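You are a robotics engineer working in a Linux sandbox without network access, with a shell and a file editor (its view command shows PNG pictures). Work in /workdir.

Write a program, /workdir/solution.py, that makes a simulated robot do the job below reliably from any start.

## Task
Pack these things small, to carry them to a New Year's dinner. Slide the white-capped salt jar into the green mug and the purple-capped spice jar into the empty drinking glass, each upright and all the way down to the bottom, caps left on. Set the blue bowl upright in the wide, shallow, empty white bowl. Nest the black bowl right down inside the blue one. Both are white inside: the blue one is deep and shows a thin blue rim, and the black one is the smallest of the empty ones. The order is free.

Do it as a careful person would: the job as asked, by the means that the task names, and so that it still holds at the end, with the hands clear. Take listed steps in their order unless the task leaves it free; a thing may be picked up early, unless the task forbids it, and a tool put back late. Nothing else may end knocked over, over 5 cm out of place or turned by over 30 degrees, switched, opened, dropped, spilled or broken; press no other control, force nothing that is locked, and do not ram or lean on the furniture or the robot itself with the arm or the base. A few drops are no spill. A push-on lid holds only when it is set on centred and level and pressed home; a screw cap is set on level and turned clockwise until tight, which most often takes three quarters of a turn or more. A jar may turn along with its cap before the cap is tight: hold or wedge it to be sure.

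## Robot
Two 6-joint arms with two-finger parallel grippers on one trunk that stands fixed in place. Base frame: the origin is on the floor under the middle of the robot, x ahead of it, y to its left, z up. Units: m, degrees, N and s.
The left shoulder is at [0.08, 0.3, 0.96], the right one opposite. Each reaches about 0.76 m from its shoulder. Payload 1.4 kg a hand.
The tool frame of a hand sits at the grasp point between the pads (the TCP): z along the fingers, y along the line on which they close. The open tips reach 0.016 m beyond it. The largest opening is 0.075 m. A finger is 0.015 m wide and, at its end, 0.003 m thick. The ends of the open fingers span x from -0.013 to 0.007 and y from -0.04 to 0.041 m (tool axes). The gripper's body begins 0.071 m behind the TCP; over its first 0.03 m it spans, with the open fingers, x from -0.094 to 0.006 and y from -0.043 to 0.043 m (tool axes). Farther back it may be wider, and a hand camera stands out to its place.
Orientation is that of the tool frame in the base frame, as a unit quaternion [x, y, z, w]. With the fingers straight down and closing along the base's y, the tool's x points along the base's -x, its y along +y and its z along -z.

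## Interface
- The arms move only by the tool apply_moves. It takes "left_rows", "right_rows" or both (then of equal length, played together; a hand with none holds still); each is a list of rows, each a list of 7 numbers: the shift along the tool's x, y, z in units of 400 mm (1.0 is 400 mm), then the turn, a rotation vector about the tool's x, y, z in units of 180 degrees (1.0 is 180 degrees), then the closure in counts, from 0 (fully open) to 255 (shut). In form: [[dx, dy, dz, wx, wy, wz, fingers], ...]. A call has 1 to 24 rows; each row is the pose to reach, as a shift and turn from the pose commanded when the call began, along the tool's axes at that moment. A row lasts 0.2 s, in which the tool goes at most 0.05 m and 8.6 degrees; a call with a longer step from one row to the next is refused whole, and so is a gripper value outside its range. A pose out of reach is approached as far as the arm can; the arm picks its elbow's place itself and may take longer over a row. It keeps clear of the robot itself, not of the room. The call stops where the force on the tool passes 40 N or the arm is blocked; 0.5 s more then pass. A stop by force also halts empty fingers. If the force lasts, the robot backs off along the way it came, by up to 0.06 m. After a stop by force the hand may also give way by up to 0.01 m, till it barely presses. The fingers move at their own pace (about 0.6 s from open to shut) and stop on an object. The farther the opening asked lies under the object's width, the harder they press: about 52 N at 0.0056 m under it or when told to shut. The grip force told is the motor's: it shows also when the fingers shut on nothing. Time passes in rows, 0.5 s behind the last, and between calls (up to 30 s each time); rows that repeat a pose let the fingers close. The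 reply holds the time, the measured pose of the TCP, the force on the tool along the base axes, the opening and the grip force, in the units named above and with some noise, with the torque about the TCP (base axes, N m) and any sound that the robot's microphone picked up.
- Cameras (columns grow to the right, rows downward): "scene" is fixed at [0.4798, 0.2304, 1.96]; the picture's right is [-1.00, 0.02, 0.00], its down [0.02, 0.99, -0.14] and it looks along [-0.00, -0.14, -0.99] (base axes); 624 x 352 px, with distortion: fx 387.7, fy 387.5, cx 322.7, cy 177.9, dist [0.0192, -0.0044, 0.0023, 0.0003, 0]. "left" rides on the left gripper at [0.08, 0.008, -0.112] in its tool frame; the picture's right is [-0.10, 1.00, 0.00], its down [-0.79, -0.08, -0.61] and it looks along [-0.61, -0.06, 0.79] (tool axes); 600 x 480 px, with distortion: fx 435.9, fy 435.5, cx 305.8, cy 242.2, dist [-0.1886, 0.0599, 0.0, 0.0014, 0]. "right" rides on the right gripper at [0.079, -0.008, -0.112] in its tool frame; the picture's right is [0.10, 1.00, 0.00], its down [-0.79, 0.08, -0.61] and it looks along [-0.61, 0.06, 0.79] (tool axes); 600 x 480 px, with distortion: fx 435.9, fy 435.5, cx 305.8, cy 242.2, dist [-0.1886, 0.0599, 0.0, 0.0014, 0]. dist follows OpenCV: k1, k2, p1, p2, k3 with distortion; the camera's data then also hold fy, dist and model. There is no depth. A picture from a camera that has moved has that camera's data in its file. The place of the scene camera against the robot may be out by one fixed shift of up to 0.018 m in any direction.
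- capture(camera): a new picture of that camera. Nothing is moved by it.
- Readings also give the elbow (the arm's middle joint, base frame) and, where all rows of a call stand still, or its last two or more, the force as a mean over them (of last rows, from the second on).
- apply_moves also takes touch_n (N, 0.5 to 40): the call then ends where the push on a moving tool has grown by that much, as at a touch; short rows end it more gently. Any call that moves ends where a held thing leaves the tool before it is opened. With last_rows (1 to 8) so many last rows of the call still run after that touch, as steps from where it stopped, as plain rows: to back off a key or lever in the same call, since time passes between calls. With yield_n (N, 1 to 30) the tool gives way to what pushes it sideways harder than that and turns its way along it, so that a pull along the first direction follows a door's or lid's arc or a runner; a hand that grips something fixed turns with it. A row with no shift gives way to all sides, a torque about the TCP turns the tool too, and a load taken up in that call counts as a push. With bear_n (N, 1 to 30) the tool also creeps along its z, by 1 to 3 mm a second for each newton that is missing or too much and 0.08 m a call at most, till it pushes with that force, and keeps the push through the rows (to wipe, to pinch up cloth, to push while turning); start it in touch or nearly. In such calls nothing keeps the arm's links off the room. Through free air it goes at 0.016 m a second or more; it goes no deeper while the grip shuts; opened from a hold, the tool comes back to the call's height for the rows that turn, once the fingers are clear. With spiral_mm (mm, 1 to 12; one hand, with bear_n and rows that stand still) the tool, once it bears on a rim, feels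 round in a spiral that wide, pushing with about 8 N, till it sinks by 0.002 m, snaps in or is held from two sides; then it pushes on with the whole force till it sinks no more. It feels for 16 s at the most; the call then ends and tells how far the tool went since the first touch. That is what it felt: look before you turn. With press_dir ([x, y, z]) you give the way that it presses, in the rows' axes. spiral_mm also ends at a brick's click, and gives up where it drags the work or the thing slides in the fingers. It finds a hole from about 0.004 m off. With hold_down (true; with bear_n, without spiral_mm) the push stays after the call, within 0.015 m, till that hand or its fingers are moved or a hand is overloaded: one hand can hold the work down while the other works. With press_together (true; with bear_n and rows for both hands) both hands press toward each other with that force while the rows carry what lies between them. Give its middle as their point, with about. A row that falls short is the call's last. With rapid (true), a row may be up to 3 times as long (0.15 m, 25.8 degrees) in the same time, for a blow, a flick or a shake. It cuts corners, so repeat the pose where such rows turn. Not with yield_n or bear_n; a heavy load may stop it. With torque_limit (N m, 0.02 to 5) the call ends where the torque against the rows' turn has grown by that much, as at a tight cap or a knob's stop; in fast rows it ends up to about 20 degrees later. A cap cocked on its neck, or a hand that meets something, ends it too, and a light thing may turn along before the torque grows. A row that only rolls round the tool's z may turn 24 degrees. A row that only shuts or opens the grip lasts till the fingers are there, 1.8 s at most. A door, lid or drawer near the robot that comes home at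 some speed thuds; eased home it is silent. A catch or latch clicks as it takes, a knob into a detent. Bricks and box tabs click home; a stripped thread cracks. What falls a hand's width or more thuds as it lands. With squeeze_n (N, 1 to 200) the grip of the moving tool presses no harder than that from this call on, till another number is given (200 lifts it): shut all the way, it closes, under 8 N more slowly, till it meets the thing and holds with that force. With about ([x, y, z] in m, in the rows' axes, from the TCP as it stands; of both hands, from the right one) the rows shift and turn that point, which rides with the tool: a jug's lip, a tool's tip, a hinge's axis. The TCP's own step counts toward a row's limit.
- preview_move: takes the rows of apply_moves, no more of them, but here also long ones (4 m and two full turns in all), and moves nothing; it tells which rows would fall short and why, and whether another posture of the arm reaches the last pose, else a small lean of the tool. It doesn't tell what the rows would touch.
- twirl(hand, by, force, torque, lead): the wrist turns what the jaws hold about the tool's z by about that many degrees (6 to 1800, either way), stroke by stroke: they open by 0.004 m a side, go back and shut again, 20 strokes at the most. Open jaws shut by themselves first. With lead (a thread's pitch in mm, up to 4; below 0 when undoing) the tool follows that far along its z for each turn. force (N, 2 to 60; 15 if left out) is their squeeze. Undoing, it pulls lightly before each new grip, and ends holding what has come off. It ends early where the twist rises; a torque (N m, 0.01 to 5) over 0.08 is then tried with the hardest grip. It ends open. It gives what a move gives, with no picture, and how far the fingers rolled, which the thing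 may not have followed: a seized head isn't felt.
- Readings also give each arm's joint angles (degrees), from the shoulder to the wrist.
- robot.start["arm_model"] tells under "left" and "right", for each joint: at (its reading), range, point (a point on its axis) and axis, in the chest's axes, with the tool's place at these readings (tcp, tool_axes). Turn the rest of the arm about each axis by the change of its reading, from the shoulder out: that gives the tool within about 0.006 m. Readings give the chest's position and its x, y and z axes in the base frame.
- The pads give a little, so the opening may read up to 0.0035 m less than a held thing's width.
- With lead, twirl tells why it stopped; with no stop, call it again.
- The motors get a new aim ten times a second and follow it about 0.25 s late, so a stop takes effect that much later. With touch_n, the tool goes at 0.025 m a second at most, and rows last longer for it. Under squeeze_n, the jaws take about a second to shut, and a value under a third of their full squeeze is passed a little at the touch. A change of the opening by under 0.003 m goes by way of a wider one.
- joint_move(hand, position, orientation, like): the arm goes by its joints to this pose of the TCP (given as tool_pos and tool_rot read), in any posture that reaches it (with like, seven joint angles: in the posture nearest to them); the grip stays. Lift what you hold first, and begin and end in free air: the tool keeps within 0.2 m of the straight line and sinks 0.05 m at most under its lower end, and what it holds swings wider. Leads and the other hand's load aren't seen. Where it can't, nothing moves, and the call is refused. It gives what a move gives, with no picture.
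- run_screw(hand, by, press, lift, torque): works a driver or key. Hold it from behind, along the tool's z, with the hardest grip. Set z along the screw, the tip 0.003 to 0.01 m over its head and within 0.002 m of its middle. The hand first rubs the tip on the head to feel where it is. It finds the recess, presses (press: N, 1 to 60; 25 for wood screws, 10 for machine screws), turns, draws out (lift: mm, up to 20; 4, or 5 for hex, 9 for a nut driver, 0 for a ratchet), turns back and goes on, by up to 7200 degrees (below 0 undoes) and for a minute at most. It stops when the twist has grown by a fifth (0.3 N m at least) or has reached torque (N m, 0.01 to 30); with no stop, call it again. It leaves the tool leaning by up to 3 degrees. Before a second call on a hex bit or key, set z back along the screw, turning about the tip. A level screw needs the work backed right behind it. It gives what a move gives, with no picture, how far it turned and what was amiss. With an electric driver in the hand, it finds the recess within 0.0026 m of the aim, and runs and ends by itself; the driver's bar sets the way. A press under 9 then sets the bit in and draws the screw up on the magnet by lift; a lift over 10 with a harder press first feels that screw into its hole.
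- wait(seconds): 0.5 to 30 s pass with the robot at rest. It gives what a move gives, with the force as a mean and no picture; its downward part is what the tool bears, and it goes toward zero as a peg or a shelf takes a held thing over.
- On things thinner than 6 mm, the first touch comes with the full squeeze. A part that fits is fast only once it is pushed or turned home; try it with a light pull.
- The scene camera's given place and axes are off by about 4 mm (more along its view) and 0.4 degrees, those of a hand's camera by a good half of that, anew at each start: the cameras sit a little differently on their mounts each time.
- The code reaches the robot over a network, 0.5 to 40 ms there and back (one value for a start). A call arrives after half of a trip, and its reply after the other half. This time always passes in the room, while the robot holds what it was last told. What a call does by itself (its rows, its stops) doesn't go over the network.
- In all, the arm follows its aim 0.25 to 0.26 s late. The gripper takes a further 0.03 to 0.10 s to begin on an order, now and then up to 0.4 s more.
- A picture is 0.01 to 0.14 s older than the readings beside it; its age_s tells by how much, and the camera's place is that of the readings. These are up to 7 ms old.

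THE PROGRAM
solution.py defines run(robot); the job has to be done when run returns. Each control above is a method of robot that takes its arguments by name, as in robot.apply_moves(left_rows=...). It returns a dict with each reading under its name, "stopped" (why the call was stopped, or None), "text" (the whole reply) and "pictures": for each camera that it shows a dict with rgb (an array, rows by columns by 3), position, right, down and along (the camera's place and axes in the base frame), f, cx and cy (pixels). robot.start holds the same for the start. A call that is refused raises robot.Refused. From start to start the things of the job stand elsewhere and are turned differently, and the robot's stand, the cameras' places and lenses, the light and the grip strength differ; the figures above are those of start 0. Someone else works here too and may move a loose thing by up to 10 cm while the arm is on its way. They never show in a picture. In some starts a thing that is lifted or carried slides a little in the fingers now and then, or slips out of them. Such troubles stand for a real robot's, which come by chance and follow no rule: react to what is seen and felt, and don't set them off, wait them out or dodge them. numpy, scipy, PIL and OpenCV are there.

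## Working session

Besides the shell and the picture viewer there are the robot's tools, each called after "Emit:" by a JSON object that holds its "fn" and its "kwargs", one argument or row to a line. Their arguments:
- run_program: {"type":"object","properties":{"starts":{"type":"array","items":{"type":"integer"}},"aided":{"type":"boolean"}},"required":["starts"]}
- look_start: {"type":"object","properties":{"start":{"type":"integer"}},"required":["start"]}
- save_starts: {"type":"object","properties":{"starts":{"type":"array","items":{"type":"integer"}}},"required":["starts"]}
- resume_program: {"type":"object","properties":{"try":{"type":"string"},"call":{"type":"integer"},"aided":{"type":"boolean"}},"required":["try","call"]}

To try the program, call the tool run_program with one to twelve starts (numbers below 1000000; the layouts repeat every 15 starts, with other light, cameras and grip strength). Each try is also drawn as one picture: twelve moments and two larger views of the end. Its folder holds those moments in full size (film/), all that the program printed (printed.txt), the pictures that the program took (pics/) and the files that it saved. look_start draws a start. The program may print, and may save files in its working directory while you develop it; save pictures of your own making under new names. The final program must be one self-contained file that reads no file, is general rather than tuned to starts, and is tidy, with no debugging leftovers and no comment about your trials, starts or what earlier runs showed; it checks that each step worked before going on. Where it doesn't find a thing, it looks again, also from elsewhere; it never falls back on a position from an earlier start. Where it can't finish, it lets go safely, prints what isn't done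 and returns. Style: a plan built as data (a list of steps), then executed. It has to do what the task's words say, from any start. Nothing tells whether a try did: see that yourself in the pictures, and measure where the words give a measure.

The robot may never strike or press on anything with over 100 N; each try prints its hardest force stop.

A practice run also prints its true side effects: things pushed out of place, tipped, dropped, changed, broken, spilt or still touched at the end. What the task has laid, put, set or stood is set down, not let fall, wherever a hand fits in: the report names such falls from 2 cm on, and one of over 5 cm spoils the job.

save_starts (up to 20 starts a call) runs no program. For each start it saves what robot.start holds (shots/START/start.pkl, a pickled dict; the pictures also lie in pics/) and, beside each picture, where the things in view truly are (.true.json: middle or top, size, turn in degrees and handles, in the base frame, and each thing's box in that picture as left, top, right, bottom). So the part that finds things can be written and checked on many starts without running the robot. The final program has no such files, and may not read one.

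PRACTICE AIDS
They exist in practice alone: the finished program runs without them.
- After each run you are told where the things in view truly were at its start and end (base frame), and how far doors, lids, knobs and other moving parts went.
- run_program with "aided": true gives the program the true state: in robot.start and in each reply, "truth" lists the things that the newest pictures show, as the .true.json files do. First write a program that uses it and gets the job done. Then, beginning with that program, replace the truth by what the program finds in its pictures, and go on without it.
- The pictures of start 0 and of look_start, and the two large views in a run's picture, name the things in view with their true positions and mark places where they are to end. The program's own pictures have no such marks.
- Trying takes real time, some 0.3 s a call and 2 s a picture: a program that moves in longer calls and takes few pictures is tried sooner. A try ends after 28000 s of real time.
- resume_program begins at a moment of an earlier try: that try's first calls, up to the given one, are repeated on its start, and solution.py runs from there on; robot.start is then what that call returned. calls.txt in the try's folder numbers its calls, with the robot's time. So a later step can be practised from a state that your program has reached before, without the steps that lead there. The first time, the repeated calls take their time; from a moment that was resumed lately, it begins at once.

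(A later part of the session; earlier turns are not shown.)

```bash
cd /workdir && wc -l src/*.py && cat src/p1_base.py src/p2_vision.py
```

```text
  207 src/p1_base.py
  562 src/p2_vision.py
  227 src/p3_hand.py
  260 src/p4_room.py
  198 src/p5_plan.py
  243 src/p6_job.py
 1697 total
"""Packs two jars into a mug and a glass, and nests three bowls.

Every thing of the job is a solid of revolution. The program finds them by
their rims and outlines, calibrates both arms and the scene camera against
them, and then works through PLAN. Each step is planned against reach and
clearance, steered by fresh pictures, and checked before the next one begins.
Units are metres and radians, unless a name or docstring says degrees.
"""
from collections import namedtuple
from contextlib import contextmanager
from copy import copy
from functools import partial

import cv2
import numpy as np
from scipy.linalg import block_diag
from scipy.spatial.transform import Rotation

COUNTER = 0.914
UP = np.array([0.0, 0.0, 1.0])
FULL_OPENING = 0.075


class Trouble(Exception):
    """A step can't go on as it was planned."""


# ---------------------------------------------------------------- geometry

def unit(v):
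    return v / (np.linalg.norm(v, axis=-1, keepdims=True) + 1e-12)


def dot(a, b):
    return (a * b).sum(-1)


def turn(rotvec):
    return Rotation.from_rotvec(rotvec).as_matrix()


def turn_between(r_from, r_to):
    """The rotation vector, in base axes, that takes r_from to r_to."""
    return Rotation.from_matrix(r_to @ np.swapaxes(r_from, -1, -2)).as_rotvec()


def turn_onto(a, b):
    """The shortest rotation that takes the direction a to b."""
    normal = np.cross(a, b)
    return turn(unit(normal) * np.arctan2(np.linalg.norm(normal, axis=-1), dot(a, b))[..., None])


def level(heading):
    """The level direction with this heading."""
    heading = np.asarray(heading, float)
    return np.stack([np.cos(heading), np.sin(heading), 0 * heading], -1)


def heading_of(v):
    return np.arctan2(v[..., 1], v[..., 0])


def flat(v):
    return v * [1, 1, 0]


def tool_axes(heading, pitch, roll=0.0):
    """Tool axes with the fingers pitched from straight down toward a heading."""
    angles = np.stack(np.broadcast_arrays(heading, np.pi - pitch, roll), -1)
    return Rotation.from_euler("ZYZ", angles).as_matrix()


def axes_of(*columns):
    u, _, vt = np.linalg.svd(np.array(columns, float).T)
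    return u @ vt


def swing(point, origins, axes):
    """The twists at a point, as columns, of turns about axes (rows) through origins."""
    return np.vstack([np.cross(axes, point - origins).T, np.transpose(axes)])


def slide(axes):
    """The twists, as columns, of shifts along axes (rows)."""
    return np.vstack([np.transpose(axes), np.zeros((3, len(axes)))])


class Pose(namedtuple("Pose", "p R")):
    """A place and its axes (columns of R), or a whole row of them."""

    def to_base(self, points):
        return self.p[..., None, :] + points @ np.swapaxes(self.R, -1, -2)

    def times(self, other):
        return Pose(self.p + (self.R @ other.p[..., None])[..., 0], self.R @ other.R)

    def inverse(self):
        return Pose(-self.p @ self.R, self.R.T)

    def shifted(self, shift):
        return Pose(self.p + shift, self.R)

    def twisted(self, twist):
        """Shifted by twist[:3] and turned on the spot by twist[3:]."""
        return Pose(self.p + twist[..., :3], turn(twist[..., 3:]) @ self.R)

    def turned_about(self, point, rotation):
        return Pose(point + rotation @ (self.p - point), rotation @ self.R)

    def twist_to(self, other):
        return np.concatenate([other.p - self.p, turn_between(self.R, other.R)], -1)

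    def near(self, other, within):
        """Whether the other pose is within this distance, and turned by less than ten times as much."""
        twist = self.twist_to(other)
        return np.linalg.norm(twist[:3]) < within and np.linalg.norm(twist[3:]) < 10 * within

    def at(self, index):
        return Pose(self.p[index], self.R[index])


def row_of(poses):
    """Joins single poses and rows of poses into one row."""
    return Pose(np.concatenate([np.reshape(pose.p, (-1, 3)) for pose in poses]),
                np.concatenate([np.reshape(pose.R, (-1, 3, 3)) for pose in poses]))


def straight(poses, step=0.012, angle=np.radians(4)):
    """A closely spaced row of poses along straight legs through the given ones."""
    legs = [poses[0]]
    for a, b in zip(poses, poses[1:]):
        twist = a.twist_to(b)
        count = int(max(np.linalg.norm(twist[:3]) / step, np.linalg.norm(twist[3:]) / angle)) + 1
        legs.append(a.twisted(np.linspace(0, 1, count + 1)[1:, None] * twist))
    return row_of(legs)


class Chain:
    """Closed-form kinematics of one arm, with its lengths taken from the arm model.

    The joints are heading, shoulder (from upright), elbow bend, wrist bend,
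    side bend and roll.
    """

    def __init__(self, model, chest):
        point = np.array(model["point"]) + chest
        roll_axis = unit(np.array(model["axis"][6]))
        crossing = point[6] + roll_axis * dot(point[5] - point[6], roll_axis)
        tool = Pose(np.array(model["tcp"]) + chest, axes_of(*model["tool_axes"]))
        self.base = np.r_[point[0, :2], point[1, 2]]
        self.offset = np.linalg.norm(point[1] - self.base)
        self.upper = np.linalg.norm(point[3] - point[1])
        self.fore = np.linalg.norm(point[4] - point[3])
        self.link = np.linalg.norm(crossing - point[4])
        self.crossing = (crossing - tool.p) @ tool.R
        real = [0, 1, 3, 4, 5, 6]
        span = np.radians(np.array(model["range"])[real] - np.array(model["at"])[real, None])
        self.limits = self.joints(tool)[0][:, None] + span
        self.limits[0] = np.radians([-120, 120])

    def joints(self, pose, bend=0.0):
        """The joint angles for a pose, and how far the arm could stretch beyond it.

        The elbow keeps at least this bend, even if the tool falls short for it.
        """
        crossing = pose.p + pose.R @ self.crossing
        heading = heading_of(crossing - self.base)
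        out, left = level(heading), level(heading + np.pi / 2)
        z = pose.R[..., 2]
        side = np.arcsin(np.clip(dot(z, left), -1, 1))
        slope = np.arctan2(dot(z, out), z[..., 2]) % (2 * np.pi)
        link = np.sin(slope)[..., None] * out + np.cos(slope)[..., None] * UP
        wrist = crossing - self.link * link - self.base
        ahead, above = dot(wrist, out) - self.offset, wrist[..., 2]
        stretch = np.hypot(ahead, above)
        cosine = (stretch**2 - self.upper**2 - self.fore**2) / (2 * self.upper * self.fore)
        elbow = np.arccos(np.clip(cosine, -1, np.cos(bend)))
        shoulder = np.arctan2(ahead, above) - np.arctan2(
            self.fore * np.sin(elbow), self.upper + self.fore * np.cos(elbow))
        x = np.cross(left, link)
        roll = np.arctan2(dot(pose.R[..., 0], np.cross(z, x)), dot(pose.R[..., 0], x))
        angles = np.stack([heading, shoulder, elbow, slope - shoulder - elbow, side, roll], -1)
        return angles, self.upper + self.fore - stretch

    def place(self, angles):
        """The tool's pose, and a point on each joint's axis with that axis."""
        out, left = level(angles[..., 0]), level(angles[..., 0] + np.pi / 2)
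        slopes = np.cumsum(angles[..., 1:4], -1)
        points = [self.base + 0 * out, self.base + self.offset * out]
        for index, length in enumerate((self.upper, self.fore, self.link)):
            slope = slopes[..., index, None]
            link = np.sin(slope) * out + np.cos(slope) * UP
            points.append(points[-1] + length * link)
        side, roll = angles[..., 4, None], angles[..., 5, None]
        z = np.cos(side) * link + np.sin(side) * left
        unrolled = np.cross(left, link)
        x = np.cos(roll) * unrolled + np.sin(roll) * np.cross(z, unrolled)
        R = np.stack([x, np.cross(z, x), z], -1)
        axes = np.stack([UP + 0 * out, left, left, left, -unrolled, z], -2)
        return Pose(points[-1] - R @ self.crossing, R), np.stack(points + points[-1:], -2), axes

    def spare(self, pose, offsets):
        """What is left of the reach and the joints' ranges, in metres; below 0 is out of reach."""
        angles, stretch = self.joints(pose)
        angles = angles - offsets
        room = np.minimum(angles - self.limits[:, 0], self.limits[:, 1] - angles)
        return np.minimum(stretch, 0.15 * room.min(-1))
# ------------------------------------------------------------------ things

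# A cue is a colour mix that is higher on one side of an edge, or along a thin line.
Cue = namedtuple("Cue", "mix line strong")
WHITE = Cue((0.15, 0.15, 0.7), False, 0.08)
DARK = Cue((-0.33, -0.33, -0.33), False, 0.12)
GREEN = Cue((-0.5, 1.0, -0.5), False, 0.06)
PURPLE = Cue((0.5, -1.0, 0.5), False, 0.05)
BLUE = Cue((-1.0, 0.0, 1.0), False, 0.08)
BRIGHT_LINE = Cue((0.5, 0.0, 0.5), True, 0.03)
DARK_LINE = Cue((-0.33, -0.33, -0.33), True, 0.03)

# A ring is a circle round a thing's axis. Its part is "rim" (all round, seen from above, with the
# cue inside), "far" (where it is the outline, likewise), "lip" (the near half, with the cue outside),
# "band" (on the near wall, with the cue above) or "hem" (likewise, with the cue below).
Ring = namedtuple("Ring", "cue radius height part")
# Flanks are the two side outlines of a cylinder.
Flanks = namedtuple("Flanks", "cue radius low high")
# The outline is a list of (radius, height). Floor is the height at which a thing rests inside, or
# None for a closed one. It is searched for by its mark, which has to reach score, and the brightness
# inside the mark, against that around it, has to lie in the range shade. Its edges serve for fits.
Shape = namedtuple("Shape", "label outline floor mark score shade edges")

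WHITE_RIM = Ring(WHITE, .115, .044, "rim")
BLUE_RIM = Ring(WHITE, .094, .085, "rim")
BLACK_RIM = Ring(WHITE, .073, .068, "rim")
GLASS_RIM = Ring(DARK_LINE, .0388, .091, "rim")
SALT_CAP = Ring(WHITE, .0264, .083, "far")
SPICE_CAP = Ring(PURPLE, .0188, .0885, "far")
PEPPER_CAP = Ring(DARK, .0188, .0885, "far")

SHAPES = {
    "white": Shape("white bowl", [(.055, 0), (.085, .036), (.115, .041), (.115, .045)], .009,
                   WHITE_RIM, .55, (.9, 2), [WHITE_RIM]),
    "blue": Shape("blue bowl", [(.034, 0), (.043, .01), (.074, .05), (.095, .085)], .018,
                  BLUE_RIM, .5, (.8, 2), [BLUE_RIM, Ring(BLUE, .0925, .0845, "lip")]),
    "black": Shape("black bowl", [(.034, 0), (.043, .01), (.063, .03), (.072, .05), (.075, .068)], .01,
                   BLACK_RIM, .5, (.92, 2), [BLACK_RIM, Ring(DARK, .073, .068, "lip")]),
    "mug": Shape("green mug", [(.0395, 0), (.0395, .095)], .007,
                 Ring(BRIGHT_LINE, .0375, .095, "rim"), .28, (.2, 1.5),
                 [Ring(WHITE, .0392, .095, "far"), Ring(GREEN, .0375, .0945, "lip"),
                  Flanks(GREEN, .039, .012, .09), Ring(GREEN, .038, .002, "band")]),
    "glass": Shape("drinking glass", [(.036, 0), (.04, .092)], .012, GLASS_RIM, .38, (.5, 1.1), [GLASS_RIM]),
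    "salt": Shape("salt jar", [(.027, 0), (.027, .083)], None, SALT_CAP, .65, (1.0, 3),
                  [SALT_CAP, Flanks(BLUE, .027, .024, .028), Ring(BLUE, .027, .0235, "band")]),
    "spice": Shape("spice jar", [(.02, 0), (.02, .089)], None, SPICE_CAP, .55, (.3, 1.0),
                   [SPICE_CAP, Flanks(PURPLE, .0194, .074, .087), Ring(PURPLE, .0195, .073, "band"),
                    Flanks(PURPLE, .02, .026, .052), Ring(PURPLE, .02, .024, "band")]),
    "pepper": Shape("pepper jar", [(.02, 0), (.02, .089)], None, PEPPER_CAP, .6, (0, .45), [PEPPER_CAP]),
    "handle": Shape("mug handle", [(.016, .02), (.016, .086)], None, None, None, None, []),
}

# Further edges that show when a jar lies on its side.
LYING_EDGES = {
    "salt": [Ring(WHITE, .0264, .083, "hem"), Flanks(WHITE, .0264, .069, .081), Ring(WHITE, .0264, .067, "band"),
             Ring(WHITE, .027, .053, "hem"), Flanks(BLUE, .027, .03, .05), Flanks(DARK, .026, .003, .018),
             Ring(DARK, .025, .002, "band")],
    "spice": [Ring(PURPLE, .0194, .089, "hem"), Ring(PURPLE, .02, .053, "hem"), Flanks(DARK, .019, .003, .018),
              Ring(DARK, .018, .002, "band")],
}

# Points on an edge, the edge's direction there, and the way to the side with the cue.
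Samples = namedtuple("Samples", "cue points along inward")


class Thing:
    """A thing whose pose is at the middle of its foot, with z along its axis."""

    def __init__(self, name, pose):
        self.name, self.shape, self.pose = name, SHAPES[name], pose
        self.radius, self.height = self.shape.outline[-1]
        self.is_jar = self.shape.floor is None

    @classmethod
    def standing(cls, name, foot):
        return cls(name, Pose(np.array(foot, float), np.eye(3)))

    @property
    def foot(self):
        return self.pose.p

    @property
    def axis(self):
        return self.pose.R[:, 2]

    @property
    def top(self):
        return self.foot + self.height * self.axis

    @property
    def tilt(self):
        return np.arccos(np.clip(self.axis[2], -1, 1))

    @property
    def lies(self):
        return self.is_jar and self.tilt > np.pi / 4

    def section(self, points):
        """The points as (radius, height) about the thing's axis, and the wall's radius at each."""
        local = (points - self.foot) @ self.pose.R
        radii, heights = np.array(self.shape.outline).T
        wall = np.interp(local[..., 2], heights, radii, left=0, right=0)
        return np.stack([np.hypot(local[..., 0], local[..., 1]), local[..., 2]], -1), wall

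    def distance(self, points):
        """How far points lie outside the thing, whose hollow counts as solid."""
        spot, wall = self.section(points)
        outline = np.array(self.shape.outline)
        corners = np.vstack([[-1, outline[0, 1]], outline, [-1, outline[-1, 1]]])
        gap = np.inf
        for a, b in zip(corners, corners[1:]):
            share = np.clip((spot - a) @ (b - a) / dot(b - a, b - a), 0, 1)
            gap = np.minimum(gap, np.linalg.norm(spot - a - share[..., None] * (b - a), axis=-1))
        return np.where(spot[..., 0] < wall, -gap, gap)

    def holds(self, other):
        """Whether the other thing's foot lies in this one's hollow."""
        return not self.is_jar and self.radius > other.radius and self.distance(other.foot + 0.002 * UP) < 0

    def hides(self, points, eye):
        """Which of the points the thing hides from the eye."""
        steps = np.minimum(np.arange(0.002, 0.2, 0.006), np.linalg.norm(eye - points, axis=-1).min())
        spot, wall = self.section(points[:, None] + steps[:, None] * unit(eye - points)[:, None])
        inside = spot[..., 0] < wall
        return inside.any(1) & (self.is_jar | (~inside & (wall > 0)).any(1))

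    def skin(self):
        """Points on the outside, in the thing's own axes."""
        around = level(np.arange(16) * np.pi / 8)
        return np.vstack([radius * around + height * UP for radius, height in self.shape.outline])

    def samples(self, view):
        """The thing's edges as the view would show them."""
< truncated lines 349-478 >
...:, None], 0.9)
        before, middle, after = strength[:, :-2], strength[:, 1:-1], strength[:, 2:]
        peak = (middle >= before) & (middle > after) & (middle > 0.3) & (middle > 1.5 * against[:, 1:-1])
        peak &= self.shows(places[:, 1:-1])
        merit = peak * np.sqrt(np.clip(middle, 0, 4)) * np.exp(-1.2 * (steps[1:-1] / reach)**2)
        best = np.arange(len(pixels)), merit.argmax(1)
        bend = np.minimum(before[best] - 2 * middle[best] + after[best], -1e-6)
        nudge = np.clip(0.25 * (before[best] - after[best]) / bend, -0.5, 0.5)
        return steps[1:-1][best[1]] + nudge, merit[best] > 0

    def match(self, cue, pixels, normals, blur):
        """For each row of edge pixels, how well it matches the blurred picture."""
        strength, against = self.response(cue, pixels, normals, blur)
        strength = np.maximum(strength - against, 0) * self.shows(pixels)
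        return (strength / (strength + 1)).sum(-1)

    def blur_for(self, thing, length):
        """A length at the thing, in whole pixels."""
        return max(round(length * self.focal[0] / np.linalg.norm(thing.top - self.pose.p)), 1)

    def support(self, thing):
        """How many edge samples the thing has, how many the picture should show, and how many it does."""
        total = shown = found = 0
        for edge in thing.samples(self):
            pixels, normals = self.edge_pixels(edge)
            offsets, sharp = self.edge_offsets(edge.cue, pixels, normals, 3)
            free = self.shows(pixels)
            total += len(free)
            shown += free.sum()
            found += (free & sharp & (np.abs(offsets) < 1.3)).sum()
        return Support(total, shown, found)


class Support(namedtuple("Support", "total shown found")):
    @property
    def confirms(self):
        return self.found >= max(12, 0.5 * self.shown)

    def beats(self, other):
        """Whether this is a thing's place rather than the other."""
        return self.found / max(self.total, 24) > max(0.5, other.found / max(other.shown, 1) + 0.2)

    @property
    def denies(self):
        return self.shown >= 16 and self.found < 0.22 * self.shown


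def spread(*slack):
    """The covariance of parts that are each uncertain by so much."""
    return np.diag(np.square(slack))


STILL = spread(*[1e-5] * 6)


def fit(views, view_spread, things, thing_spreads, reaches):
    """Moves views and things till the things' edges lie on those of the pictures.

    The spreads are the covariances of their twists: one for all views, and one for each thing.
    reaches gives the search width in pixels for each round.
    """
    starts = [thing.pose for thing in things]
    stiffness = np.linalg.inv(block_diag(view_spread, *thing_spreads))
    state = np.concatenate([view.guess.twist_to(view.pose) for view in views] + [np.zeros(6)] * len(things))
    for reach in reaches:
        slopes, offsets = edge_equations(views, things, reach)
        step = np.zeros(len(state))
        for _ in range(5):
            weights = 1 / (1 + ((offsets - slopes @ step) / (0.3 * reach))**2)**2
            step = np.linalg.solve(slopes.T @ (weights[:, None] * slopes) + stiffness,
                                   slopes.T @ (weights * offsets) - stiffness @ state)
        state += step
        twists = state.reshape(-1, 6)
        for view, twist in zip(views, twists):
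            view.pose = view.guess.twisted(twist)
        for thing, start, twist in zip(things, starts, twists[len(views):]):
            thing.pose = start.twisted(twist)


def edge_equations(views, things, reach):
    """One linear equation in the twists of views and things for each edge sample that is found."""
    count = len(views) + len(things)
    all_slopes, all_offsets = [np.zeros((0, 6 * count))], [np.zeros(0)]
    for v, view in enumerate(views):
        for t, thing in enumerate(things, len(views)):
            for edge in thing.samples(view):
                pixels, normals = view.edge_pixels(edge)
                offsets, found = view.edge_offsets(edge.cue, pixels, normals, reach)
                found &= view.shows(pixels)
                points, pixels, normals = edge.points[found], pixels[found], normals[found]
                nudged = view.project(points[:, None] + 1e-5 * np.eye(3))
                pull = dot(nudged - pixels[:, None], normals[:, None]) / 1e-5
                slopes = np.zeros((len(points), count, 6))
                slopes[:, v] = -np.hstack([pull, np.cross(points - view.pose.p, pull)])
                slopes[:, t] = np.hstack([pull, np.cross(points - thing.pose.p, pull)])
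                all_slopes.append(slopes.reshape(len(points), 6 * count))
                all_offsets.append(offsets[found])
    return np.vstack(all_slopes), np.concatenate(all_offsets)


def aim_roughly(view, things):
    """Turns a view whose axes may be several degrees out onto the things that it shows."""
    steps = np.arange(-75, 76, 3)
    shifts = np.stack(np.meshgrid(steps, steps), -1).reshape(-1, 2)
    options = []
    for roll in np.radians(np.arange(-6, 6.1, 2)):
        view.pose = Pose(view.guess.p, view.guess.R @ turn([0, 0, roll]))
        match = np.zeros(len(shifts))
        for edge in (edge for thing in things for edge in thing.samples(view)):
            pixels, normals = view.edge_pixels(edge)
            match += view.match(edge.cue, pixels[::2] + shifts[:, None], normals[::2], 2.2)
        right, down = shifts[match.argmax()] / view.focal
        options.append((match.max(), view.pose.R @ turn([down, -right, 0])))
    view.pose = Pose(view.guess.p, max(options, key=lambda option: option[0])[1])


def search(score, anchor, pose, slack, margin=0.03):
    """The best pose, with its score, among those that differ from pose by a twist of the anchor.

    The twist is in the anchor's axes and about as large as slack. score takes a row of poses and a
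    length by which to blur the pictures, and gives up to 1 for each pose. A new pose has to beat
    the given one by margin.
    """
    chance = np.random.default_rng(0)
    relative = anchor.inverse().times(pose)
    middle, cloud = np.zeros(6), np.eye(6)
    for blur in (0.003, 0.003, 0.002, 0.0015, 0.001, 0.0007, 0.0005):
        tries = chance.multivariate_normal(middle, cloud, 1500)
        twists = tries * slack
        poses = anchor.times(Pose(twists[:, :3], turn(twists[:, 3:]))).times(relative)
        order = np.argsort(0.004 * dot(tries, tries) - score(poses, blur))
        middle, cloud = tries[order[:8]].mean(0), 1.5 * np.cov(tries[order[:30]].T)
    before, after = score(row_of([pose, poses.at(order[0])]), 0.001)
    return (poses.at(order[0]), after) if after > before + margin else (pose, before)


def edge_score(views, thing):
    """A score for poses of the thing: how well its edges match the views."""
    edges = [(view, edge.cue, (edge.points - thing.foot) @ thing.pose.R, *view.edge_pixels(edge))
             for view in views for edge in thing.samples(view)]

    def score(poses, blur):
        total, count = np.zeros(len(poses.p)), 1
        for view, cue, points, pixels, normals in edges:
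            shown = view.shows(pixels)
            count += shown.sum()
            total += view.match(cue, view.project(poses.to_base(points[shown])), normals[shown],
                                view.blur_for(thing, blur))
        return total / count

    return score


class Imprint:
    """The pattern on the near side of a jar's label, by which it is recognised in later views."""

    def __init__(self, view, jar):
        eye = (view.pose.p - jar.foot) @ jar.pose.R
        around = jar.radius * level(heading_of(eye) + np.arcsin(np.linspace(-0.8, 0.8, 25)))
        points = (around + np.arange(0.025, 0.052, 0.0015)[:, None, None] * UP).reshape(-1, 3)
        self.view, self.jar, self.cue = view, copy(jar), jar.shape.edges[-1].cue
        self.points = points[view.shows(view.project(jar.pose.to_base(points)))]

    def pattern(self, view, poses, blur):
        pixels = view.project(poses.to_base(self.points))
        return sample(view.channel(self.cue, self.view.blur_for(self.jar, blur)), pixels), view.shows(pixels)

    def likeness(self, view, poses, blur):
        """The correlation with the pattern that the view shows, for each pose of the jar."""
        patterns, shown = self.pattern(view, poses, blur)
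        pair = [patterns, self.pattern(self.view, self.jar.pose, blur)[0]]
        count = shown.sum(-1, keepdims=True) + 1
        pair = [unit((one - dot(one, shown)[..., None] / count) * shown) for one in pair]
        return dot(*pair)


# The part of the counter that is searched, as a grid.
CELL = 0.002
AREA = np.stack(np.meshgrid(np.arange(0.3, 0.92, CELL), np.arange(-0.7, 0.7, CELL), [0.0],
                            indexing="ij"), -1)[:, :, 0]


def ring_places(view, name, base):
    """The feet, on the height base, at which a thing's top ring is seen, best first."""
    shape = SHAPES[name]
    ring = shape.mark
    pixels = view.project(AREA + (base + ring.height) * UP)
    image, shown = sample(view.channel(ring.cue, 0.8), pixels), view.shows(pixels)
    width = max(1.5 * (view.pose.p[2] - base) / view.focal[0] / CELL, 1.5)

    def moved(layer, shift):
        matrix = np.float32([[1, 0, -shift[1]], [0, 1, -shift[0]]])
        return cv2.warpAffine(layer, matrix, layer.shape[::-1], borderMode=cv2.BORDER_REPLICATE)

    score = np.zeros(image.shape, np.float32)
    directions = level(np.arange(32) * np.pi / 16)
    for outward in directions:
        inside, outside = moved(image, -width * outward), moved(image, width * outward)
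        along = width * np.cross(UP, outward)
        against = np.abs(moved(image, along) - moved(image, -along))
        if ring.cue.line:
            strength = np.maximum(image - np.maximum(inside, outside) - against / 4, 0) * shown
        else:
            strength = np.maximum(inside - outside - against, 0) * shown
        vote = strength / (strength + ring.cue.strong / 2) / len(directions)
        score += moved(vote, ring.radius / CELL * outward)
    peaks = (score == cv2.dilate(score, np.ones((11, 11)))) & (score > shape.score)
    return AREA[peaks][np.argsort(-score[peaks])] + base * UP


def attitudes(thing):
    """The ways in which a fallen thing may rest, with its middle over the origin."""
    for tilt in np.radians([70, 90] if thing.is_jar else [0, 15, 28, 40, 52, 62]):
        count = max(int(28 * np.sin(tilt)), 1)
        for R in turn(tilt * level(np.arange(count) * 2 * np.pi / count)):
            lowest = (thing.skin() @ R[2]).min()
            yield Pose((COUNTER - lowest) * UP - flat(R[:, 2]) * thing.height / 2, R)


def fallen_things(view, thing, count):
    """The likeliest poses, as things, in which a view from above shows a thing near its last place."""
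    steps = np.arange(-0.18, 0.181, 0.004)
    shifts = np.stack(np.meshgrid(steps, steps, [0.0]), -1).reshape(-1, 3)
    bare = copy(view)
    bare.solids = []
    options = []
    for pose in attitudes(thing):
        trial = Thing(thing.name, pose.shifted(flat(thing.foot)))
        moves = (view.project(trial.top + shifts) - view.project(trial.top))[:, None]
        edges = list(trial.samples(bare))[:None if thing.is_jar else 1]
        match = 0
        for edge in edges:
            pixels, normals = view.edge_pixels(edge)
            match += view.match(edge.cue, pixels + moves, normals, 1.2)
        match = match / (sum(len(edge.points) for edge in edges) + 1) - 2 * dot(shifts, shifts)
        options.append((match.max(), Thing(thing.name, trial.pose.shifted(shifts[match.argmax()]))))
    chosen = []
    for _, trial in sorted(options, key=lambda option: -option[0]):
        if all(np.linalg.norm(trial.top - other.top) + np.linalg.norm(trial.foot - other.foot) > 0.04
               for other in chosen):
            chosen.append(trial)
    return chosen[:count]


def disc(thing, inner, outer, height):
    """Points between two radii about the thing's axis."""
    radii = np.linspace(inner, outer, 7)[:, None, None]
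    return thing.pose.to_base((radii * level(np.arange(24) * np.pi / 12)).reshape(-1, 3) + height * UP)


def shade_fits(view, thing):
    """Whether the thing's inside is as bright as it should be; a filled one's isn't."""
    inside = -view.values(DARK, disc(thing, 0, 0.7 * thing.radius, 0.85 * thing.height))
    around = -view.values(DARK, disc(thing, 1.3 * thing.radius, 1.3 * thing.radius + 0.03, thing.height / 2))
    if np.isnan(inside).all() or np.isnan(around).all():
        return False
    low, high = thing.shape.shade
    return low < np.nanmedian(inside) / np.nanpercentile(around, 60) < high


def find(view, name, others, near=None):
    """The thing where it stands free on the counter, or None; places near a point come first."""
    feet = list(ring_places(view, name, COUNTER))
    if near is not None:
        feet.sort(key=lambda foot: np.linalg.norm(foot - near) > 0.15)
    for foot in feet:
        thing = Thing.standing(name, foot)
        outline = thing.pose.to_base(thing.skin())
        clear = all(other.distance(outline).min() > -0.012 and not other.holds(thing) for other in others)
        if clear and shade_fits(view, thing):
            return thing
    return None


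def handle_of(view, mug):
    """The mug's handle, as an upright cylinder where most green stands out from the mug."""
    headings = np.radians(np.arange(0, 360, 6))
    spots = [Thing.standing("handle", mug.foot + 0.06 * level(heading)) for heading in headings]
    arch = [(0.05, 0.082), (0.06, 0.08), (0.068, 0.072), (0.073, 0.055), (0.066, 0.035)]
    points = np.array([mug.foot + out * level(headings) + up * UP for out, up in arch])
    beside = ~mug.hides(points.reshape(-1, 3), view.pose.p).reshape(points.shape[:2])
    behind = points + 0.02 * unit(points - view.pose.p)
    beside &= ~mug.hides(behind.reshape(-1, 3), 2 * mug.top - view.pose.p).reshape(points.shape[:2])
    green = np.nan_to_num(view.values(GREEN, points))
    return spots[np.argmax(np.where(beside, green, 0.3 * green).sum(0))]


def counter_edge(view, things):
    """How far ahead the counter begins: the nearest line across before which the colour changes."""
    feet = np.array([thing.foot for thing in things])
    ahead = np.arange(feet[:, 0].min() - 0.03, 0.2, -CELL)
    across = np.arange(feet[:, 1].min() - 0.1, feet[:, 1].max() + 0.05, 0.004)
    points = np.stack(np.meshgrid(ahead, across, [COUNTER], indexing="ij"), -1)[:, :, 0]
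    colours = np.stack([view.values(cue, points) / cue.strong for cue in (DARK, BLUE)], -1)
    for thing in things:
        colours[thing.hides(points.reshape(-1, 3), view.pose.p).reshape(points.shape[:2])] = np.nan
    change = np.nan_to_num(np.linalg.norm(colours[4:] - colours[:-4], axis=-1))
    strength = np.percentile(change, 60, axis=1)
    first = np.argmax(strength > min(0.5 * strength.max(), 0.6))
    return ahead[2 + first + np.argmax(strength[first:first + 4])]
```

```bash
cd /workdir && sed -n 135,278p src/p2_vision.py; cat src/p3_hand.py
```

```text
        per_metre = view.focal[0] / np.linalg.norm(eye - self.height * UP) / 2.5
        for edge in self.shape.edges + (LYING_EDGES[self.name] if self.lies else []):
            make = ring_samples if isinstance(edge, Ring) else flank_samples
            points, along, inward = make(edge, eye, per_metre)
            points = self.pose.to_base(points)
            seen = np.ones(len(points), bool)
            for other in view.solids:
                if other.name != self.name and seen.any():
                    seen &= ~other.hides(points, view.pose.p)
            yield Samples(edge.cue, points[seen], along[seen] @ self.pose.R.T, inward[seen] @ self.pose.R.T)


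def ring_samples(ring, eye, per_metre):
    count = int(np.clip(2 * np.pi * ring.radius * per_metre, 48, 150))
    outward = level(np.arange(count) * 2 * np.pi / count)
    points = ring.radius * outward + ring.height * UP
    to_eye = unit(eye - points)
    facing, above = dot(outward, to_eye), to_eye[:, 2]
    seen, inward = {
        "rim": (above > 0.04, -outward),
        "far": ((facing < 0.05) & (above > 0.05), -outward),
        "lip": (facing > 0.1, outward - UP),
        "band": (facing > 0.55, 0 * outward + UP),
        "hem": (facing > 0.55, 0 * outward - UP),
    }[ring.part]
    return points[seen], np.cross(UP, outward)[seen], inward[seen]


def flank_samples(flanks, eye, per_metre):
    away = np.hypot(*eye[:2])
    sideways = away / np.linalg.norm(eye - flanks.high * UP)
    count = int(np.clip((flanks.high - flanks.low) * per_metre * sideways, 3, 40)) if sideways > 0.55 else 0
    aside = np.arccos(min(flanks.radius / away, 1.0))
    outward = np.repeat(level(heading_of(eye) + np.array([aside, -aside])), count, 0)
    heights = np.tile(np.linspace(flanks.low, flanks.high, count), 2)
    return flanks.radius * outward + heights[:, None] * UP, UP + 0 * outward, -outward


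# ------------------------------------------------------------------ vision

def sample(image, pixels):
    """Interpolates a one-channel image at any array of pixel places."""
    places = pixels.reshape(-1, 2).astype(np.float32)
    padded = np.zeros((len(places) // 1024 + 1, 1024, 2), np.float32)
    padded.reshape(-1, 2)[:len(places)] = places
    values = cv2.remap(image, padded, None, cv2.INTER_LINEAR, borderMode=cv2.BORDER_REPLICATE)
    return values.ravel()[:len(places)].reshape(pixels.shape[:-1])


class View:
    """A picture with its camera's pose, which a fit may move away from guess.

    The picture's free part is what the robot doesn't cover; solids may hide edges in it.
    """

    def __init__(self, picture):
        self.rgb = np.asarray(picture["rgb"], np.float32)
        self.focal = np.array([picture["f"], picture.get("fy", picture["f"])])
        self.centre = np.array([picture["cx"], picture["cy"]])
        self.dist = np.array(picture.get("dist", np.zeros(5)))
        self.pose = self.guess = Pose(np.array(picture["position"], float),
                                      axes_of(picture["right"], picture["down"], picture["along"]))
        self.free = np.zeros(self.rgb.shape[:2], np.float32)
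        self.free[3:-3, 3:-3] = 1
        self.solids = []
        self.cached = {}

    def project(self, points):
        local = (points - self.pose.p) @ self.pose.R
        depth = np.maximum(local[..., 2], 1e-3)
        x, y = local[..., 0] / depth, local[..., 1] / depth
        r2 = np.minimum(x * x + y * y, 1.5)
        k1, k2, p1, p2, k3 = self.dist
        gain = 1 + r2 * (k1 + r2 * (k2 + r2 * k3))
        bent = np.stack([x * gain + 2 * p1 * x * y + p2 * (r2 + 2 * x * x),
                         y * gain + p1 * (r2 + 2 * y * y) + 2 * p2 * x * y], -1)
        return np.clip(bent * self.focal + self.centre, -3000, 3000)

    def hide(self, points, margin):
        """Leaves out the part of the picture that a convex solid covers, and margin pixels more."""
        if ((points - self.pose.p) @ self.pose.R[:, 2]).min() > 0:
            hull = cv2.convexHull(self.project(points).round().astype(np.int32))
            cv2.fillConvexPoly(self.free, hull, 0)
            cv2.polylines(self.free, [hull], True, 0, 2 * margin)

    def shows(self, pixels):
        return sample(self.free, pixels) > 0.99

    def colours(self, blur):
        """The blurred picture, scaled so that its usual colour is white."""
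        if blur not in self.cached:
            usual = np.percentile(self.rgb[self.free > 0][::7], 70, axis=0) + 1
            self.cached[blur] = cv2.GaussianBlur(self.rgb / usual.astype(np.float32), (0, 0), blur)
        return self.cached[blur]

    def channel(self, cue, blur):
        if (cue, blur) not in self.cached:
            self.cached[cue, blur] = self.colours(blur) @ np.float32(cue.mix)
        return self.cached[cue, blur]

    def values(self, cue, points):
        """The cue's channel at these points, and nan where the picture doesn't show them."""
        pixels = self.project(points)
        return np.where(self.shows(pixels), sample(self.channel(cue, 0.8), pixels), np.nan)

    def edge_pixels(self, edge):
        """Where an edge's samples lie in the picture, and its normals toward the cue."""
        pixels = self.project(edge.points)
        along = unit(self.project(edge.points + 1e-4 * edge.along) - pixels)
        normals = along[:, ::-1] * [1, -1]
        inward = self.project(edge.points + 1e-4 * edge.inward) - pixels
        return pixels, normals * np.sign(dot(normals, inward))[:, None]

    def response(self, cue, pixels, normals, blur):
        """How strongly the cue shows across given normals, and what speaks against it."""
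        image = self.channel(cue, blur)
        across = normals * (2.0 if cue.line else 1.3) * blur
        along = across[..., ::-1] * [1, -1]
        inside, outside = sample(image, pixels + across), sample(image, pixels - across)
        against = np.abs(sample(image, pixels + along) - sample(image, pixels - along)) / cue.strong
        if cue.line:
            return (sample(image, pixels) - np.maximum(inside, outside)) / cue.strong, against / 2
        return (inside - outside) / cue.strong, against

    def edge_offsets(self, cue, pixels, normals, reach):
        """For each pixel, how far along its normal the best edge lies, and whether there is one."""
        steps = np.arange(-reach - 0.5, reach + 0.6, 0.5)
        places = pixels[:, None] + steps[:, None] * normals[:, None]
        strength, against = self.response(cue, places, normals[:, None], 0.9)
        before, middle, after = strength[:, :-2], strength[:, 1:-1], strength[:, 2:]
        peak = (middle >= before) & (middle > after) & (middle > 0.3) & (middle > 1.5 * against[:, 1:-1])
        peak &= self.shows(places[:, 1:-1])
        merit = peak * np.sqrt(np.clip(middle, 0, 4)) * np.exp(-1.2 * (steps[1:-1] / reach)**2)
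        best = np.arange(len(pixels)), merit.argmax(1)
        bend = np.minimum(before[best] - 2 * middle[best] + after[best], -1e-6)
        nudge = np.clip(0.25 * (before[best] - after[best]) / bend, -0.5, 0.5)
        return steps[1:-1][best[1]] + nudge, merit[best] > 0

    def match(self, cue, pixels, normals, blur):
        """For each row of edge pixels, how well it matches the blurred picture."""
        strength, against = self.response(cue, pixels, normals, blur)
        strength = np.maximum(strength - against, 0) * self.shows(pixels)
        return (strength / (strength + 1)).sum(-1)



# ------------------------------------------------------------------- hands

def along_lines(corners, spacing):
    """Evenly spaced rows between one corner and the next; the first three columns are places."""
    corners = np.array(corners, float)
    return np.vstack([np.linspace(a, b, int(np.linalg.norm(b[:3] - a[:3]) / spacing) + 2)
                      for a, b in zip(corners, corners[1:])])


# A finger's edges from tip to root, as (x, distance behind the pad's face, z) in tool axes.
FINGER_FRONT = [(.007, 0, .016), (.007, 0, -.06)]
FINGER_OUTSIDE = [(.007, .0024, .016), (.007, .007, -.011), (.007, .0237, -.052)]
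FINGER_BACK = [(-.005, 0, .016), (-.05, .003, -.029), (-.08, .003, -.06)]

# The rest of a hand, as lines of balls (x, y, z, radius) in tool axes.
HAND_LINES = [
    [(.085, -.006, -.118, .015), (.085, .006, -.118, .015)],
    [(.07, 0, -.115, .008), (.01, 0, -.115, .008)],
    [(.004, -.045, -.073, .002), (.004, .045, -.073, .002), (-.092, .045, -.073, .002),
     (-.092, -.045, -.073, .002), (.004, -.045, -.073, .002), (.004, -.05, -.1, .002),
     (.004, .05, -.1, .002), (-.092, .05, -.1, .002), (-.092, -.05, -.1, .002)],
    [(-.043, 0, -.12, .036), (-.043, 0, -.24, .04)],
]
LINK_RADIUS = 0.042
# How far friction lets each joint trail its command, to either side.
PLAY = np.radians([0.2, 0.5, 0.35, 0.35, 0.3, 0.2])
CUBE = np.array([(x, y, z) for x in (-1, 1) for y in (-1, 1) for z in (-1, 1)])


def finger_edge(corners, opening, side):
    return np.array(corners) * [1, side, 1] + [0, side * opening / 2, 0]


def finger_points(opening, side, spacing):
    return np.vstack([along_lines(finger_edge(corners, opening, side), spacing)
                      for corners in (FINGER_FRONT, FINGER_OUTSIDE, FINGER_BACK)])


class Fingers:
    """The outline of a hand's own open fingers, in tool axes."""

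    pose = Pose(np.zeros(3), np.eye(3))

    def samples(self, view):
        for side in (1, -1):
            for corners, inward in ((FINGER_OUTSIDE, -side), (FINGER_BACK[:2], side)):
                line = finger_edge(corners, FULL_OPENING, side)
                for a, b in zip(line, line[1:]):
                    points = a + np.linspace(0.15, 0.85, 20)[:, None] * (b - a)
                    yield Samples(DARK, points, unit(b - a) + 0 * points, [0, inward, 0] + 0 * points)


def eased(count):
    """Shares of a way, one for each row, that begin and end gently."""
    steps = np.minimum(np.minimum(np.arange(count) + 1, count - np.arange(count)), 3)
    return np.cumsum(steps) / steps.sum()


class Hand:
    """One arm with its gripper and camera.

    Its poses are real ones. They differ from the readings by errors: six joint offsets, a shift
    of the arm's base, and a shift and a turn of the hand. The joints are soft: they trail their
    command by lead, through friction, and by sag, through load.
    """

    def __init__(self, robot, side):
        self.robot, self.side = robot, side
        self.outward = 1 if side == "left" else -1
        self.chain = Chain(robot.start["arm_model"][side], np.array(robot.start["chest position"]))
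        self.errors = np.zeros(15)
        self.note(robot.start)
        self.mount = self.reading.inverse().times(View(robot.start["pictures"][side]).pose)
        self.lead = self.sag = self.empty_sag = np.zeros(6)
        self.closure = 0
        # The held thing, its pose in tool axes, and the look of a jar when it was taken.
        self.held = self.grip = self.imprint = None
        # The poses by which the hand gets out of a narrow place.
        self.way_out = []

    def note(self, reply):
        self.reading = Pose(np.array(reply[self.side + "_tool_pos"]),
                            Rotation.from_quat(reply[self.side + "_tool_rot"]).as_matrix())
        self.opening = reply[self.side + "_grip_width"]

    def pose_at(self, angles):
        """The real pose at which the joints read these angles."""
        pose = self.chain.place(angles + self.errors[:6])[0]
        return pose.shifted(self.errors[6:9]).times(Pose(self.errors[9:12], turn(self.errors[12:])))

    def real(self, reading):
        return self.pose_at(self.chain.joints(reading)[0])

    def on_chain(self, pose):
        """A real pose without the errors of base and hand."""
        return pose.shifted(-self.errors[6:9]).times(Pose(self.errors[9:12], turn(self.errors[12:])).inverse())

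    def angles(self, pose, bend=0.0):
        """What the joints read at a real pose."""
        return self.chain.joints(self.on_chain(pose), bend)[0] - self.errors[:6]

    def path_by_joints(self, goal):
        start, end = self.angles(self.pose), self.angles(goal)
        return self.pose_at(np.linspace(start, end, int(np.abs(end - start).max() / 0.03) + 21))

    def spare(self, poses):
        """What is left of the arm's reach at these poses."""
        return self.chain.spare(self.on_chain(poses), self.errors[:6])

    def reaches(self, path):
        """Whether the arm can follow a close row of poses without a jump of its joints."""
        steps = np.diff(self.angles(path), axis=0)
        return np.abs(steps).max() < 0.6 and self.spare(path).min() > min(0, self.spare(self.pose) - 0.001)

    @property
    def pose(self):
        return self.real(self.reading)

    def error_slopes(self, reading):
        """How the camera's pose at this reading changes with each of the errors."""
        pose, points, axes = self.chain.place(self.chain.joints(reading)[0] + self.errors[:6])
        camera = pose.times(self.mount).p
        return np.hstack([swing(camera, points, axes), slide(np.eye(3)),
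                          slide(pose.R.T), swing(camera, pose.p, pose.R.T)])

    def bearing(self, point):
        return heading_of(point - self.chain.base)

    def balls(self, poses):
        """Centres and radii of balls that stand for hand and forearm, without the fingers."""
        hand = np.vstack([along_lines(line, 0.03) for line in HAND_LINES])
        joints = self.chain.place(self.chain.joints(poses)[0])[1]
        forearm = [joints[..., 3, :] + share * (joints[..., 2, :] - joints[..., 3, :]) for share in (0, 0.25)]
        return (np.concatenate([poses.to_base(hand[:, :3]), np.stack(forearm, -2)], -2),
                np.r_[hand[:, 3], [LINK_RADIUS] * len(forearm)])

    def cover(self, view, own=False):
        """Leaves out of a view what this arm covers; own tells that it is the hand's own view."""
        pose = self.pose
        for side in (1, -1):
            view.hide(pose.to_base(finger_points(self.opening, side, 0.01)), 6 if own else 2)
        if own:
            view.free[int(0.76 * len(view.free)):] = 0
            return
        lines = [along_lines(line, 1.0) for line in HAND_LINES]
        parts = [(pose.to_base(line[:, :3]), line[:, 3].max() + 0.004) for line in lines]
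        _, joints, axes = self.chain.place(self.chain.joints(pose)[0])
        parts += [(joints[index:index + 2], LINK_RADIUS) for index in range(4)]
        parts.append((joints[4:5] + 0.055 * axes[4], 0.035))
        for centres, radius in parts:
            view.hide((centres[:, None] + radius * CUBE).reshape(-1, 3), 2)

    def play(self, rows, **options):
        """Sends rows of (shift, turn) in the tool's axes."""
        rows = [[*(row[:3] / 0.4), *(row[3:] / np.pi), self.closure] for row in rows]
        try:
            reply = self.robot.apply_moves(**{self.side + "_rows": rows}, **options)
        except self.robot.Refused as refusal:
            raise Trouble(f"the {self.side} arm's move was refused: {refusal}") from refusal
        self.note(reply)
        if self.held:
            self.held.pose = self.pose.times(self.grip)
        if reply["stopped"]:
            self.lead = self.sag = np.zeros(6)
            raise Trouble(f"the {self.side} arm was stopped: {reply['stopped']}")

    def commands(self, path, sag):
        """The poses to command for a path, along which the joints' sag changes to this one."""
        angles = self.angles(row_of([self.pose, path.at(slice(1, None))]))
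        leads = [self.lead]
        for step in np.diff(angles, axis=0):
            leads.append(np.clip(leads[-1] + 4 * step, -PLAY, PLAY))
        return self.chain.place(angles + leads + np.linspace(self.sag, sag, len(angles)))[0]

    def follow(self, path, speed, unloading=False):
        """Goes along a close row of poses, which begins where the hand is, at about this speed.

        When unloading, the arm ceases on the way to bear what it holds.
        """
        if not self.reaches(path):
            raise Trouble(f"the {self.side} arm doesn't reach")
        sag = self.empty_sag if unloading else self.sag
        aims = self.commands(path, sag)
        twists = aims.at(slice(-1)).twist_to(aims.at(slice(1, None)))
        rows = np.maximum(np.linalg.norm(twists[:, :3], axis=1) / 0.2 / speed,
                          np.linalg.norm(twists[:, 3:], axis=1) / np.radians(min(7.5, 1 + 35 * speed)))
        marks = np.r_[0, np.cumsum(rows + 1e-6)]
        calls = int(marks[-1] / 21) + 1
        start = aims.at(0)
        for part in range(calls):
            length = marks[-1] / calls
            places = np.interp(length * (part + eased(int(length) + 3)), marks, np.arange(len(marks)))
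            index = np.minimum(places.astype(int), len(twists) - 1)
            poses = aims.at(index).twisted((places - index)[:, None] * twists[index])
            shifts = start.twist_to(poses)
            self.play(np.hstack([shifts[:, :3] @ start.R, shifts[:, 3:] @ start.R]))
            start = poses.at(-1)
        trail = self.chain.joints(start)[0] - self.chain.joints(self.reading)[0]
        self.lead = np.clip(trail - sag, -PLAY, PLAY)
        self.sag = trail - self.lead

    def through(self, *poses, speed=0.06, unloading=False):
        self.follow(straight([self.pose, *poses]), speed, unloading)

    def settle(self, goal, within=0.0025):
        """Goes to a goal in free air, and corrects for the soft joints."""
        for _ in range(3):
            if not self.pose.near(goal, within):
                self.through(goal)

    def set_down(self, goal):
        """Lowers what the hand holds onto a support, and takes the strain out of the arm."""
        self.through(goal.shifted(-0.005 * UP), speed=0.025, unloading=True)
        self.through(self.pose, speed=0.025, unloading=True)

    def back_out(self):
        """Leaves a narrow place by the way it came."""
        poses, self.way_out = self.way_out, []
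        if poses:
            self.through(*poses, speed=0.05)
            self.settle(poses[-1], 0.006)

    def set_opening(self, opening, **options):
        self.closure = float(np.clip(255 * (1 - opening / FULL_OPENING), 0, 255))
        self.play(np.zeros((2, 6)), **options)
```

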